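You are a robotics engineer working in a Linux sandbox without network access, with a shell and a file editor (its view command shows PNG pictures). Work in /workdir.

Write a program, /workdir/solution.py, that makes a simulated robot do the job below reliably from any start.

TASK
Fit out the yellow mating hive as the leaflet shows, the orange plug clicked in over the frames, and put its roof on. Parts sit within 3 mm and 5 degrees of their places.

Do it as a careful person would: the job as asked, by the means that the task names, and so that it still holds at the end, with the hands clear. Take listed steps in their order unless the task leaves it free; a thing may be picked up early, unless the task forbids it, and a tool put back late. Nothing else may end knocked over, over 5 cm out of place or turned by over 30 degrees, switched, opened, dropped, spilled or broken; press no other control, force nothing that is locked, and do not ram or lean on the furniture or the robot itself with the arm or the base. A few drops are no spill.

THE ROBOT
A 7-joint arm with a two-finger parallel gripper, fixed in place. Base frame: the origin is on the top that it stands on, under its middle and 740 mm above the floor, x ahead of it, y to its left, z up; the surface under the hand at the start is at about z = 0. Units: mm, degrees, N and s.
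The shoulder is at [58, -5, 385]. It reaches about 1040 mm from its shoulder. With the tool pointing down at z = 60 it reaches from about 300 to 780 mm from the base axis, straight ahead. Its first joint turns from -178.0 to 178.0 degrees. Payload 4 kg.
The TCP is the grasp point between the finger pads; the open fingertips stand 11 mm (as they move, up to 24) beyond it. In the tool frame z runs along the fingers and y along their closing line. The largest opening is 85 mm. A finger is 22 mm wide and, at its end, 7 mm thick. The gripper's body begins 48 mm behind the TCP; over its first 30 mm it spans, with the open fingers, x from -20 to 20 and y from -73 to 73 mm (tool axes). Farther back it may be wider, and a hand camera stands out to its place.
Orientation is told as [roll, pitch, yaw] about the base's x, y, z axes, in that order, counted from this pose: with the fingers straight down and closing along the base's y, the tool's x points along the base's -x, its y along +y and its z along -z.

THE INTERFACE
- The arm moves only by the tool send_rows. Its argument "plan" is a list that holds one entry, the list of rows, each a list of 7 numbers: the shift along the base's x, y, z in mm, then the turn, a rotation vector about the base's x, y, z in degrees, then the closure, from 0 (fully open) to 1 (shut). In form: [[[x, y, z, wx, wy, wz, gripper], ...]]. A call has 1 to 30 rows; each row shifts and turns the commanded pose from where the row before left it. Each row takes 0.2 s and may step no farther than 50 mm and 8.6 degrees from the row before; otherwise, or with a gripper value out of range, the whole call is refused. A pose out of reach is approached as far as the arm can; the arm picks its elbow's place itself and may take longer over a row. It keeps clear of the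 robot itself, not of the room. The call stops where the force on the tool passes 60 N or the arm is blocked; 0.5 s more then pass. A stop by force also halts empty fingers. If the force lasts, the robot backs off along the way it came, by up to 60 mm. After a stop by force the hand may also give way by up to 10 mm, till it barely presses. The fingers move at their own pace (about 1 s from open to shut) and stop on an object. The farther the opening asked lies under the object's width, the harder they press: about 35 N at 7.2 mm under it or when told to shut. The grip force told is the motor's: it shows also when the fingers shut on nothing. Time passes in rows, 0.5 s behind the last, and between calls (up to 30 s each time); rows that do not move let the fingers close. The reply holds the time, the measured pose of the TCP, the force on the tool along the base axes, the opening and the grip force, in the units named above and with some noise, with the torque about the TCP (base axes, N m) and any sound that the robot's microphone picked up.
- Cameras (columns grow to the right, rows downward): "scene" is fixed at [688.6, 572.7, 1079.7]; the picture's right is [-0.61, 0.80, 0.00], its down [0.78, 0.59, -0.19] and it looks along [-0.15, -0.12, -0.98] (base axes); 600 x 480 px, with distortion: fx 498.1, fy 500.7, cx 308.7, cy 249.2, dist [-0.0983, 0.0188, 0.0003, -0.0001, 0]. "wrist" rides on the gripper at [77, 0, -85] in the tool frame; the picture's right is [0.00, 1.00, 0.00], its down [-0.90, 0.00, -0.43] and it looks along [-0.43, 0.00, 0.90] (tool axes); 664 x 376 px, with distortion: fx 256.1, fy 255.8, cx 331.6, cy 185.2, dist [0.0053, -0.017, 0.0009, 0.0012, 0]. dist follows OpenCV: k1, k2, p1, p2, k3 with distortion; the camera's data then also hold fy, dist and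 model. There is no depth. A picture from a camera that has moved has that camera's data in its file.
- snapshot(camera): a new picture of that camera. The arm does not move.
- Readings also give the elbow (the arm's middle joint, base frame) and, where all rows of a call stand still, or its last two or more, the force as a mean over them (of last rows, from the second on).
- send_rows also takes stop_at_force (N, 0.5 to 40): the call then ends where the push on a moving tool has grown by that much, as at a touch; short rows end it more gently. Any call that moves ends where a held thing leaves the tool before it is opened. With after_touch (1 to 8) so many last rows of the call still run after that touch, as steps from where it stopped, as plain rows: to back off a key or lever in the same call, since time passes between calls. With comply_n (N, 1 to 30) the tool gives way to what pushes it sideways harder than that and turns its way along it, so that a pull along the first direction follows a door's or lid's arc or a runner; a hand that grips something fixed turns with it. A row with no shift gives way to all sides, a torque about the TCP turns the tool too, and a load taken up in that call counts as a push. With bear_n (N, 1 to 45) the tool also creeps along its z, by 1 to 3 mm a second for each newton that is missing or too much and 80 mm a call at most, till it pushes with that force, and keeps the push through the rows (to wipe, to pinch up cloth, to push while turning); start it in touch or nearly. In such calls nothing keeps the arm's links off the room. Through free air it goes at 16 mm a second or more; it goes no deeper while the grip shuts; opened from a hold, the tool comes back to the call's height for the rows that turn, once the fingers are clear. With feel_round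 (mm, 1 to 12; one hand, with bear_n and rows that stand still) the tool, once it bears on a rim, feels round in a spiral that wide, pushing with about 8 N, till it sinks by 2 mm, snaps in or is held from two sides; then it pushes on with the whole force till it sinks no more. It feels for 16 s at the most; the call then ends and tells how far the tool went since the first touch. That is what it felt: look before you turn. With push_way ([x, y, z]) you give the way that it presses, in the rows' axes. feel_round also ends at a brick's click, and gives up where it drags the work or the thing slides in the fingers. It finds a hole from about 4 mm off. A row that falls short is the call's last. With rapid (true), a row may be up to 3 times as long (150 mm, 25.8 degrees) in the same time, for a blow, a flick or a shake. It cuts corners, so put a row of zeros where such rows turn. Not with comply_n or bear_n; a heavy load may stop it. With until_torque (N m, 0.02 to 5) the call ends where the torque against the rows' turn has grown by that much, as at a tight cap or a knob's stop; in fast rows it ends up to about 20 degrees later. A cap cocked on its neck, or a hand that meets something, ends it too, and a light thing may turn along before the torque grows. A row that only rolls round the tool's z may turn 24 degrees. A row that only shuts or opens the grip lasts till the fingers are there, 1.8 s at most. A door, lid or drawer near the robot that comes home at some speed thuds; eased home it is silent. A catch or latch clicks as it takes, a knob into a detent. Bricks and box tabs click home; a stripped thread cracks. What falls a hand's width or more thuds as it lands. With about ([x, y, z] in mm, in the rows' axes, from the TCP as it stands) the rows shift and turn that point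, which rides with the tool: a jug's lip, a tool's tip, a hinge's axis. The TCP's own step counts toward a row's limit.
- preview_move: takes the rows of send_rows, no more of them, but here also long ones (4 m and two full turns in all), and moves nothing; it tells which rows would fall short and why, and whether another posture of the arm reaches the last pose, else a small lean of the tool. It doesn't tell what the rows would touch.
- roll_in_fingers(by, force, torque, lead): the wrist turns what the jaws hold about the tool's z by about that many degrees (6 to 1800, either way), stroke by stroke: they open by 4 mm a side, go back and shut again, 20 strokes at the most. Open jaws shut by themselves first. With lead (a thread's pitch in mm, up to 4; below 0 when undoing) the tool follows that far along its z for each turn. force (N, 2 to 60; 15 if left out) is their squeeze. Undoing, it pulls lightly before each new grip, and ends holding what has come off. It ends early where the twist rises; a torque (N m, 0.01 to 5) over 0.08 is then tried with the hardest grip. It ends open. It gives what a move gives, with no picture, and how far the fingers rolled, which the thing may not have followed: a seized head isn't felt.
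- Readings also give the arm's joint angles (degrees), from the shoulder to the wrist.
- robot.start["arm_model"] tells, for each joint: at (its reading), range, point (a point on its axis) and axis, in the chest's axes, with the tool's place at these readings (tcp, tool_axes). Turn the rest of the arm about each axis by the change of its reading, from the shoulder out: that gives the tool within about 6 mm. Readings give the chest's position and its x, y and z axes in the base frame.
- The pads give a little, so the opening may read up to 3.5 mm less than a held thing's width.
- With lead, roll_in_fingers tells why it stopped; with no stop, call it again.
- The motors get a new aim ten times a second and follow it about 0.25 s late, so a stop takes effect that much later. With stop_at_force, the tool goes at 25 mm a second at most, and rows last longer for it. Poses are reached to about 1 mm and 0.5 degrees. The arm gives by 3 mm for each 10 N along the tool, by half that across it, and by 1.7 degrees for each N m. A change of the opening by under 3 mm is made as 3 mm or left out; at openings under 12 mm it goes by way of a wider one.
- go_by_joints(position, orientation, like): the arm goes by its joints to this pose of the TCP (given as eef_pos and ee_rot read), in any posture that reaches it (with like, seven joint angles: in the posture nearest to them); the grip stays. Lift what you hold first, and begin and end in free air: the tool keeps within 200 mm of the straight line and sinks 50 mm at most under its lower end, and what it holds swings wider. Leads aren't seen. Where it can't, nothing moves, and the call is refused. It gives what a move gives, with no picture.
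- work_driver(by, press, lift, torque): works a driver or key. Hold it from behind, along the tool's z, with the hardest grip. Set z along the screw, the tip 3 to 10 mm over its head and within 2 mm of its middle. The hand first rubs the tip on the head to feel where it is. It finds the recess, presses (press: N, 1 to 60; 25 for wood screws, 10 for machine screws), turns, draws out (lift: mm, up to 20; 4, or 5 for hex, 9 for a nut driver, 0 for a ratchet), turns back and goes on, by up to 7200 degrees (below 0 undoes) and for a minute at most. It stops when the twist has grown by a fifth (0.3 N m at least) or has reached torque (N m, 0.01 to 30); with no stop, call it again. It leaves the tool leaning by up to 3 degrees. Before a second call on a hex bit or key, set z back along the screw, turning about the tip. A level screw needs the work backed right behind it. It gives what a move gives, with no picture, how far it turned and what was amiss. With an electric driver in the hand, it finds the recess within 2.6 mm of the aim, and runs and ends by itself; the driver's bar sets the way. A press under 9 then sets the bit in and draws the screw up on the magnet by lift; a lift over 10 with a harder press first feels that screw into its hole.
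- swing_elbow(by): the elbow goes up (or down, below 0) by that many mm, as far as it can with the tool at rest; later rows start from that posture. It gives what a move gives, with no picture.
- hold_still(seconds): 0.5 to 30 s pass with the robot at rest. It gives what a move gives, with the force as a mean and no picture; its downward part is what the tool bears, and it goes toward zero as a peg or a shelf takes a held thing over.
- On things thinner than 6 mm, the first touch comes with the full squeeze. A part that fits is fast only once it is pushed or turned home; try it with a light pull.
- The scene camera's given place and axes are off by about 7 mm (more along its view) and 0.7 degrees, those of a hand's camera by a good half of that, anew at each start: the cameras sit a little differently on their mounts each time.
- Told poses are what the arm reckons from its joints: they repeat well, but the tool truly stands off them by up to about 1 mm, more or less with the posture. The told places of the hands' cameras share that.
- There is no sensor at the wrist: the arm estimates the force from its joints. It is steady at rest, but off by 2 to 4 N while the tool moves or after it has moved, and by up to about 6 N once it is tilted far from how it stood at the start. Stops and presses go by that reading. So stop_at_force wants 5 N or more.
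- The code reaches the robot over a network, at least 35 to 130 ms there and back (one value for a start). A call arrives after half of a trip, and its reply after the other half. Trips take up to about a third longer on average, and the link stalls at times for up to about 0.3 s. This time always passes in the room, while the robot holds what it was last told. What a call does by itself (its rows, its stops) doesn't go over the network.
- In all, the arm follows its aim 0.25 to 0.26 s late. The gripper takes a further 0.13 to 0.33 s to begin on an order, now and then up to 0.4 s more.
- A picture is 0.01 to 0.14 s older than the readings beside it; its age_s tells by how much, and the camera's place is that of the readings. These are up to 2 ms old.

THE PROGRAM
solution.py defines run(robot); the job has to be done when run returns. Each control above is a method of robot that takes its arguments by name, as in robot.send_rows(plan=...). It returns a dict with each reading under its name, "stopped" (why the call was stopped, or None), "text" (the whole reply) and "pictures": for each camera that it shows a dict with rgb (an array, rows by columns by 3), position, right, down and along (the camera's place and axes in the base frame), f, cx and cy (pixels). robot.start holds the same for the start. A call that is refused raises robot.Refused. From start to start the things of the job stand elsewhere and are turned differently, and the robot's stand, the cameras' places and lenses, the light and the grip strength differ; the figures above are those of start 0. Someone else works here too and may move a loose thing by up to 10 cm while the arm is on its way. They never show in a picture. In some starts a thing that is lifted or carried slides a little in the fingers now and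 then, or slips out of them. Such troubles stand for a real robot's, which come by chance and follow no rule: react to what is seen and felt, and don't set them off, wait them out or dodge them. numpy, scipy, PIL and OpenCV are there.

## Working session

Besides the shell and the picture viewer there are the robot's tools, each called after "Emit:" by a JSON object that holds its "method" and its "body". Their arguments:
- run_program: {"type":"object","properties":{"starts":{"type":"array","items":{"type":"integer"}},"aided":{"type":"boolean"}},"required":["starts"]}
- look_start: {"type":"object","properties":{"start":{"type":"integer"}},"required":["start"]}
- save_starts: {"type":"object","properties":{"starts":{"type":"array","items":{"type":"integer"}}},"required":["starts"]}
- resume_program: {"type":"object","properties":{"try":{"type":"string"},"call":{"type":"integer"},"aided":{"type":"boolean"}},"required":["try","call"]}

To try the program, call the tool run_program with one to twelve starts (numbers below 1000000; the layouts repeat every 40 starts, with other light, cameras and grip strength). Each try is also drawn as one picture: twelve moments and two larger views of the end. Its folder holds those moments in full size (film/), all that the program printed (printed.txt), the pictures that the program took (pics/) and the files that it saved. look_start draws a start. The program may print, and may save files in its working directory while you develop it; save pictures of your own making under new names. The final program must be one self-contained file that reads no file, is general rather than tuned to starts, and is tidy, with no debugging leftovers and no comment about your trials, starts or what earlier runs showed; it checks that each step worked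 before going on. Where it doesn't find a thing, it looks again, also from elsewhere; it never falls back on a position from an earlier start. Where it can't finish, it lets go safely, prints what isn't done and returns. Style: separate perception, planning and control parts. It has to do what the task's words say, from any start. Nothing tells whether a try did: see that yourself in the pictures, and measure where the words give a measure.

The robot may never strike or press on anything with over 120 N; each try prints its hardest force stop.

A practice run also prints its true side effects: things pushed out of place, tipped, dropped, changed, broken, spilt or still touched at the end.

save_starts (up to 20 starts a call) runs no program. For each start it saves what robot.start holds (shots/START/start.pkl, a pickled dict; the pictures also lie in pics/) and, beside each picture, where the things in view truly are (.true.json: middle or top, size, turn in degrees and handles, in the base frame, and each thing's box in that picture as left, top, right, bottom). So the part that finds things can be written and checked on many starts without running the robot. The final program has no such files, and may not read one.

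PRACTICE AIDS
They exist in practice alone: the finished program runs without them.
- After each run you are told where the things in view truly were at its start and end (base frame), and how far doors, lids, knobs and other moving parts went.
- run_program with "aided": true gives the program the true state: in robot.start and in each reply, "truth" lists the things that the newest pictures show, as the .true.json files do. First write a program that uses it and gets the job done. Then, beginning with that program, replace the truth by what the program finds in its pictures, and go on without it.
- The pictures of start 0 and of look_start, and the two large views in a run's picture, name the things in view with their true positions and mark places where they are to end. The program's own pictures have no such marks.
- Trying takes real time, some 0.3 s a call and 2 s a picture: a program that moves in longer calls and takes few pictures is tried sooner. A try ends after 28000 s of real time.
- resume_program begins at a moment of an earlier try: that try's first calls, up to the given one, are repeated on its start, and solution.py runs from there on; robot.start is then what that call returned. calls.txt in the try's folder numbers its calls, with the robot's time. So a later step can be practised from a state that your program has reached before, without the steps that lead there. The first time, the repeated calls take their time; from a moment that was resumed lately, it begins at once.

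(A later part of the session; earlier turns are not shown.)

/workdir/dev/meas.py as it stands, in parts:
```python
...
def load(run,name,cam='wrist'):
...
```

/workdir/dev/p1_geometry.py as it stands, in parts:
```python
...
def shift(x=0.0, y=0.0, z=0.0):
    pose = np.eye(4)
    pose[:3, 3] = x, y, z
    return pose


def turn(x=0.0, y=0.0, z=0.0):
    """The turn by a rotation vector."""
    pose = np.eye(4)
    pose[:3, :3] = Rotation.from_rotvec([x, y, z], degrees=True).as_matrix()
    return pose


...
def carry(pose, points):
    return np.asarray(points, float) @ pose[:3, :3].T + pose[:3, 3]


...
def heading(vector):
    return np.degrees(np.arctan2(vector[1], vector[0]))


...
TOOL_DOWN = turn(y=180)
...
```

View /workdir/view/a.png

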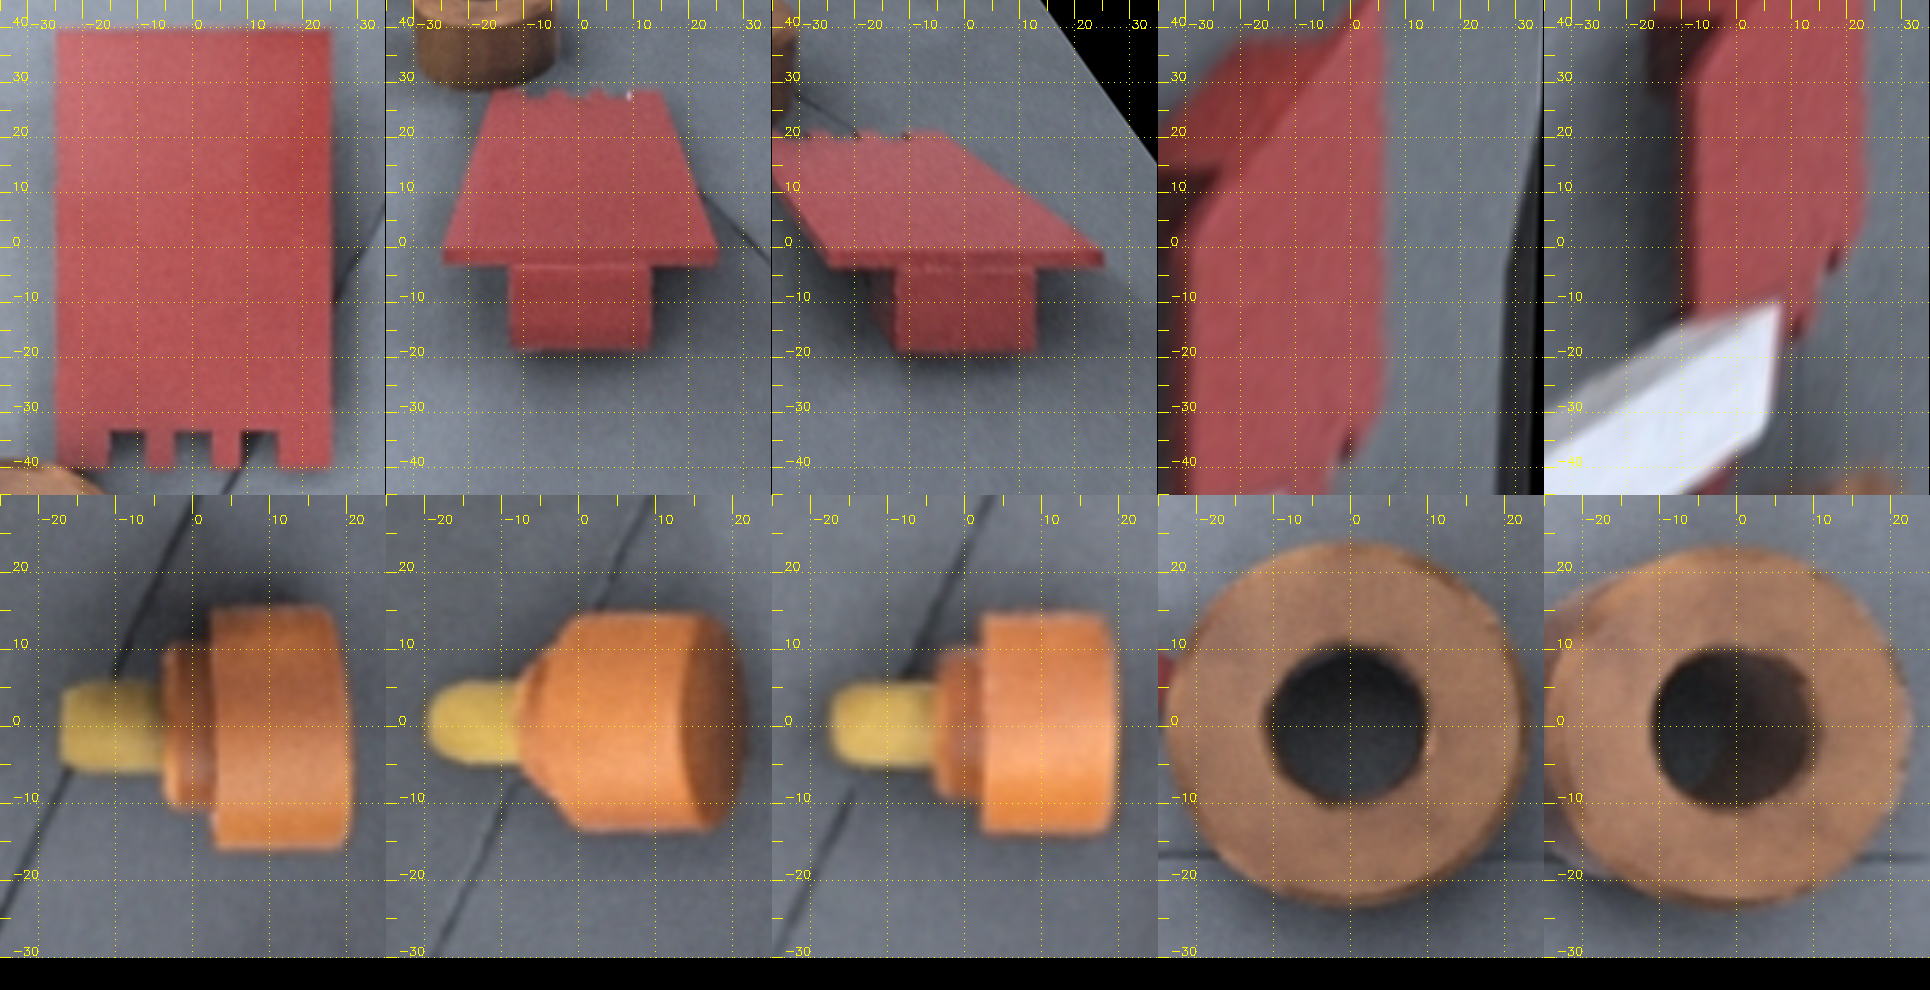

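View /workdir/view/b.png

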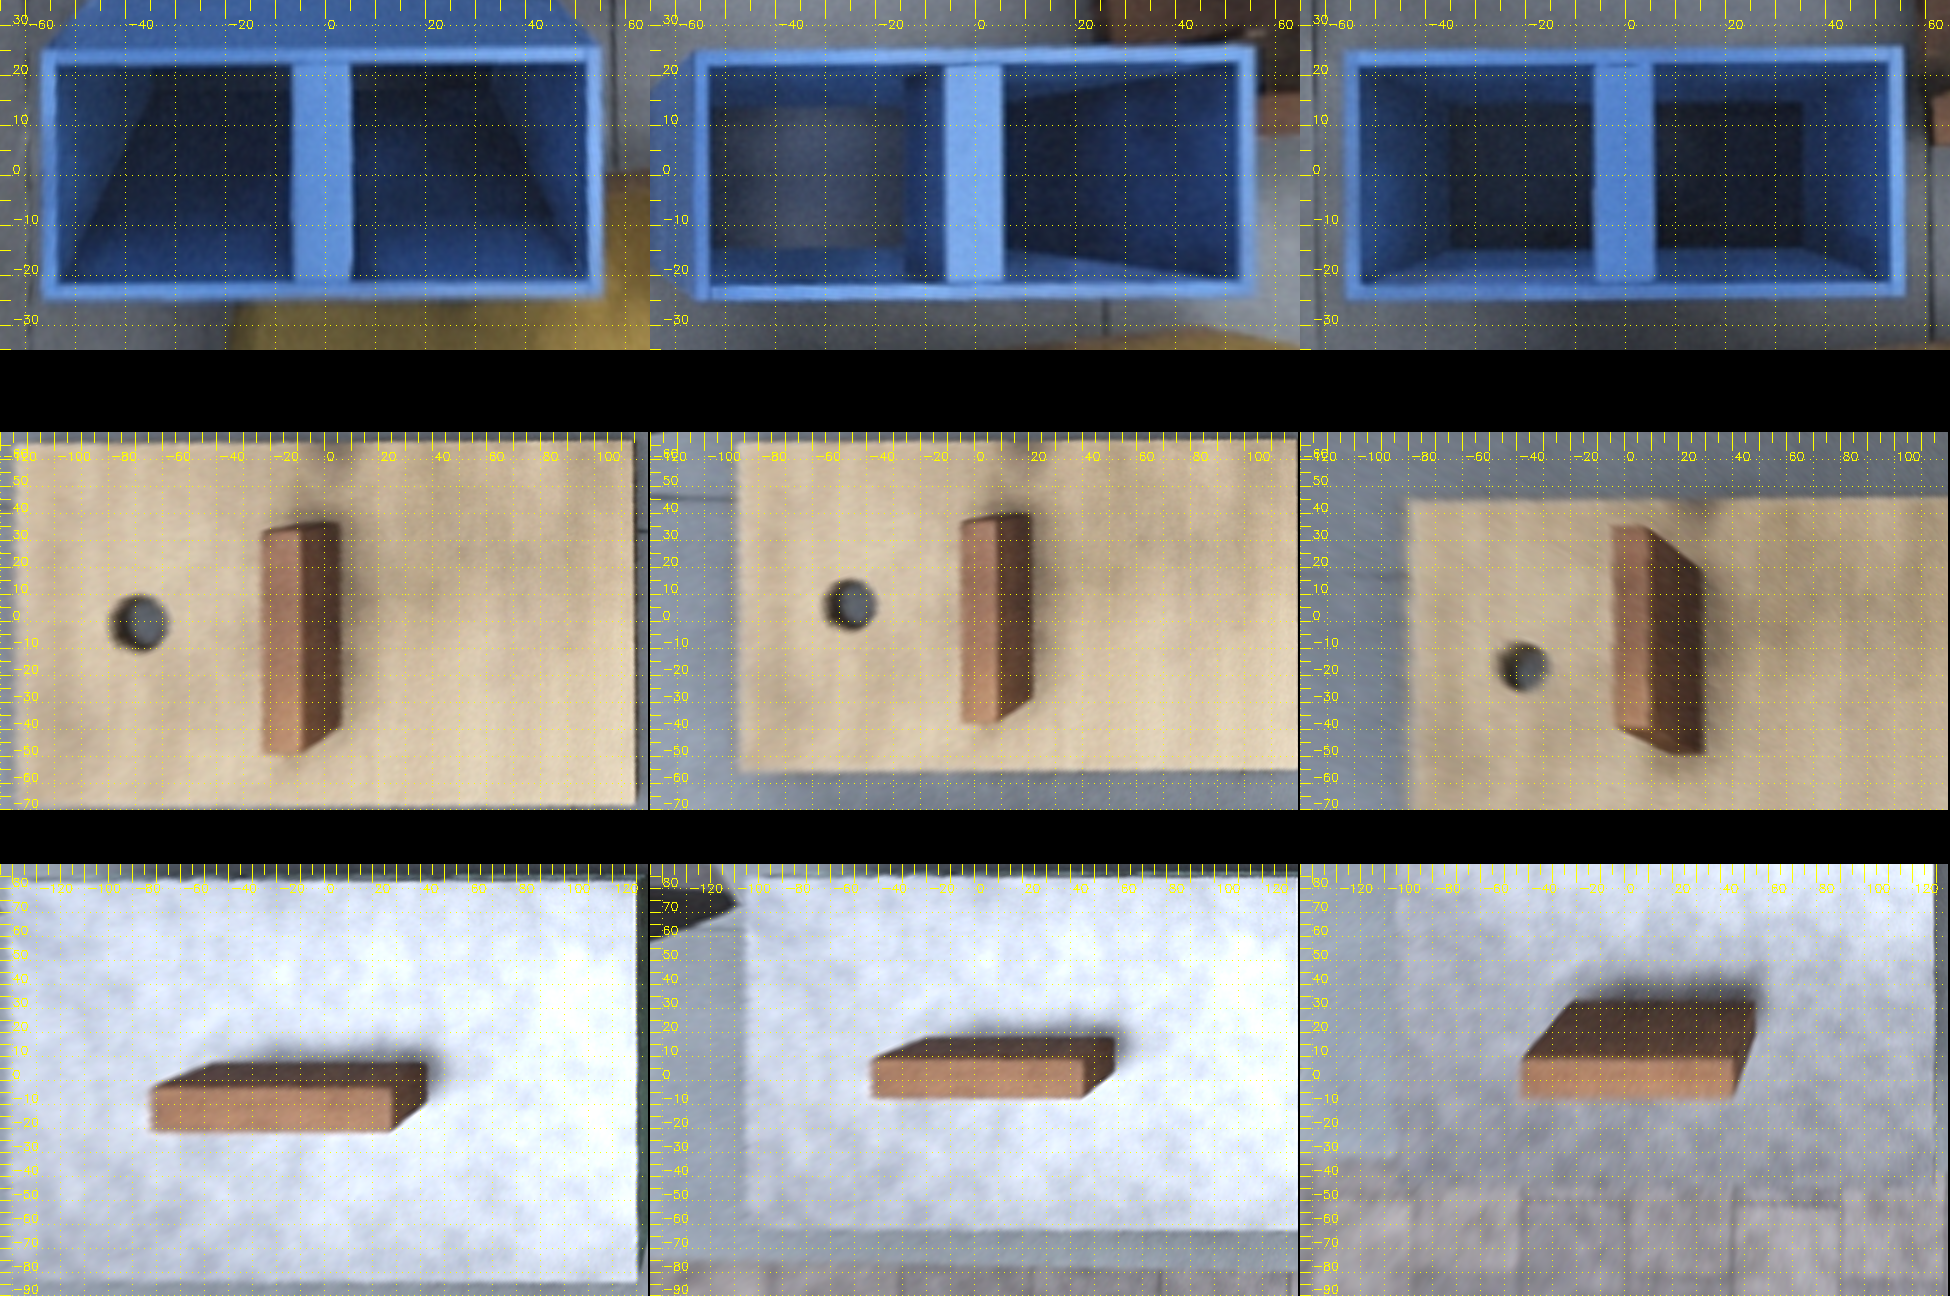

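```bash
cd /workdir/dev; cat > r1.py <<'EOF'
from meas import *
import json
S=np.array([60,0,384.8])
def wd(T,up=0):
    return max(np.linalg.norm(carry(T,[0,0,-309.5])+[0,0,u]-S) for u in (0,up))
for s in range(40):
    t={x['name'].split()[-1]:x for x in json.load(open(f'../shots/{s}/pics/000_scene.true.json'))['things']}
    P=lambda n:shift(*t[n]['centre'][:2])@turn(z=t[n]['yaw'])
    H=P('hive')@shift(y=15)
    tip=shift(z=-24)
    def bar(T,up,tilts):  # bar along local y
        return min((wd(T@turn(x=a)@TOOL_DOWN@tip,up),a) for a in tilts)
    g=min((wd(H@shift(-52,-89,72)@turn(x=b)@TOOL_DOWN@tip,50),b) for b in (10,20,30,45,60))
    fr=max(bar(H@shift(x,0,97),100,range(-45,46,5)) for x in (-86,41))
    fe=bar(H@shift(78,0,85)@turn(z=90),115,range(-20,21,5))
    bo=bar(H@shift(0,0,118),30,range(-55,56,5))
    bp=min(bar(P('board')@shift(0,o,12),30,range(-65,66,5)) for o in (0,))
    bp2=min(bar(P('board')@shift(0,o,12),0,range(-65,66,5)) for o in (-30,30))
    rp=bar(P('roof')@shift(0,0,48)@turn(z=90),30,range(-65,66,5))
    rp2=min(bar(P('roof')@shift(o,0,48)@turn(z=90),0,range(-65,66,5)) for o in (-38,38))
    f=lambda v:'%4d%s%3d'%(v[0],'!' if v[0]>728 else ' ',v[1])
    rad=heading(P('board')[:3,3]-S)
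    print('%2d gate'%s,f(g),'|frames',f(fr),'|feed',f(fe),'|board',f(bp),f(bp2),'r %d rel %d'%(np.linalg.norm((P('board')[:3,3]-S)[:2]),(t['board']['yaw']-rad+90)%180-90),'|roof',f(rp),f(rp2))
EOF
python3 r1.py
```

```text
 0 gate  781! 10 |frames  470 -45 |feed  654 -20 |board  768! 35  765! 30 r 802 rel -19 |roof  737!-65  711 -65
 1 gate  760! 10 |frames  597 -45 |feed  500  20 |board  805!-35  802!-35 r 842 rel -19 |roof  699  65  675  65
 2 gate  826! 10 |frames  588 -45 |feed  588  20 |board  735! 45  730! 45 r 803 rel -28 |roof  737! 65  715  65
 3 gate  495  10 |frames  554 -20 |feed  482 -20 |board  549  65  524  65 r 787 rel 76 |roof  617  65  593  65
 4 gate  769! 10 |frames  547 -45 |feed  529  20 |board  730!-40  727 -35 r 778 rel -23 |roof  681  65  654  65
 5 gate  441  45 |frames  503  45 |feed  512  20 |board  691 -55  682 -50 r 800 rel -38 |roof  704  65  679  65
 6 gate  385  45 |frames  453  45 |feed  507  20 |board  635  55  623  55 r 769 rel -44 |roof  744! 65  722  65
 7 gate  423  45 |frames  488  45 |feed  512  20 |board  795! 10  795!  5 r 797 rel -4 |roof  636  65  609  65
 8 gate  432  45 |frames  550  45 |feed  651 -20 |board  639  65  615  65 r 870 rel 69 |roof  720  65  697  65
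 9 gate  378  45 |frames  482  45 |feed  547 -20 |board  567  65  543  65 r 797 rel 72 |roof  679  65  658  65
10 gate  416  45 |frames  516  45 |feed  563 -20 |board  588 -60  570 -60 r 771 rel 57 |roof  704  65  682  65
11 gate  454  45 |frames  559  45 |feed  610 -20 |board  731! 35  729! 30 r 767 rel -19 |roof  646  65  619  65
12 gate  441  30 |frames  537  45 |feed  559 -20 |board  496  65  470  60 r 737 rel -83 |roof  700  65  673  65
13 gate  642  10 |frames  490 -45 |feed  554 -20 |board  567 -65  543 -65 r 796 rel 71 |roof  634  65  609  65
14 gate  433  30 |frames  530  45 |feed  556 -20 |board  784! 15  784! 10 r 788 rel -6 |roof  648  65  626  65
15 gate  779! 10 |frames  597 -45 |feed  524  20 |board  610  65  584  65 r 861 rel -80 |roof  730! 65  711  65
16 gate  743! 10 |frames  646 -45 |feed  474  20 |board  691 -40  687 -40 r 745 rel -25 |roof  721  65  702  60
17 gate  766! 10 |frames  768!-25 |feed  506  20 |board  824!-25  824!-20 r 839 rel -11 |roof  703  65  674  65
18 gate  773! 10 |frames  566 -45 |feed  671 -20 |board  693  55  681  55 r 825 rel 43 |roof  738! 65  719  65
19 gate  431  45 |frames  536  45 |feed  594 -20 |board  813!-30  812!-25 r 835 rel -14 |roof  640  65  619  60
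20 gate  690  10 |frames  607 -45 |feed  423  20 |board  803!-30  802!-30 r 828 rel 15 |roof  667  65  642  65
21 gate  728! 10 |frames  457 -45 |feed  519  20 |board  671 -55  660 -55 r 792 rel 41 |roof  678 -65  655 -65
22 gate  494  45 |frames  534  45 |feed  433  20 |board  758! 30  756! 30 r 786 rel -17 |roof  668  65  643  65
23 gate  493  45 |frames  555  45 |feed  539  20 |board  757!-40  754!-35 r 801 rel -21 |roof  721  65  698  65
24 gate  659  10 |frames  314 -45 |feed  517   0 |board  551 -55  537 -55 r 701 rel 50 |roof  583  60  561  60
25 gate  715  10 |frames  565 -45 |feed  629 -20 |board  831!-10  830! -5 r 832 rel -4 |roof  749! 65  727  65
26 gate  837! 10 |frames  670 -45 |feed  574  20 |board  784!-10  784!-10 r 787 rel -5 |roof  766! 65  741! 65
27 gate  780! 10 |frames  591 -45 |feed  527  20 |board  793!-40  790!-35 r 833 rel -20 |roof  652  65  625  65
28 gate  629  10 |frames  433 -45 |feed  397  20 |board  602 -35  598 -35 r 648 rel -24 |roof  613  60  593  60
29 gate  457  45 |frames  555  45 |feed  588 -20 |board  665 -65  640 -65 r 906 rel 72 |roof  747! 65  727  65
30 gate  825! 10 |frames  605 -45 |feed  580  20 |board  656  65  636  60 r 858 rel 60 |roof  756! 65  729! 65
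31 gate  716  10 |frames  535 -45 |feed  466  20 |board  615 -65  592 -65 r 838 rel -67 |roof  655  65  630  65
32 gate  741! 10 |frames  544 -45 |feed  494  20 |board  694  35  692  30 r 726 rel -19 |roof  652 -65  630 -65
33 gate  518  10 |frames  614  15 |feed  540 -20 |board  885!  5  885!  0 r 885 rel -2 |roof  663  65  630  65
34 gate  689  10 |frames  528 -45 |feed  436  20 |board  570  65  545  65 r 811 rel 76 |roof  656  65  633  65
35 gate  735! 10 |frames  511 -45 |feed  629 -20 |board  842!-40  839!-35 r 881 rel -19 |roof  762! 65  739! 65
36 gate  356  60 |frames  455  45 |feed  606  20 |board  754! 30  752! 30 r 781 rel -17 |roof  699  65  671  65
37 gate  516  45 |frames  616  45 |feed  648 -20 |board  568  65  541  65 r 819 rel 84 |roof  689  65  664  65
38 gate  511  60 |frames  589  45 |feed  612  20 |board  577  60  560  60 r 750 rel -55 |roof  717 -65  696 -65
39 gate  785! 10 |frames  638 -45 |feed  521  20 |board  596 -65  571 -65 r 835 rel 74 |roof  707  65  678  65
```

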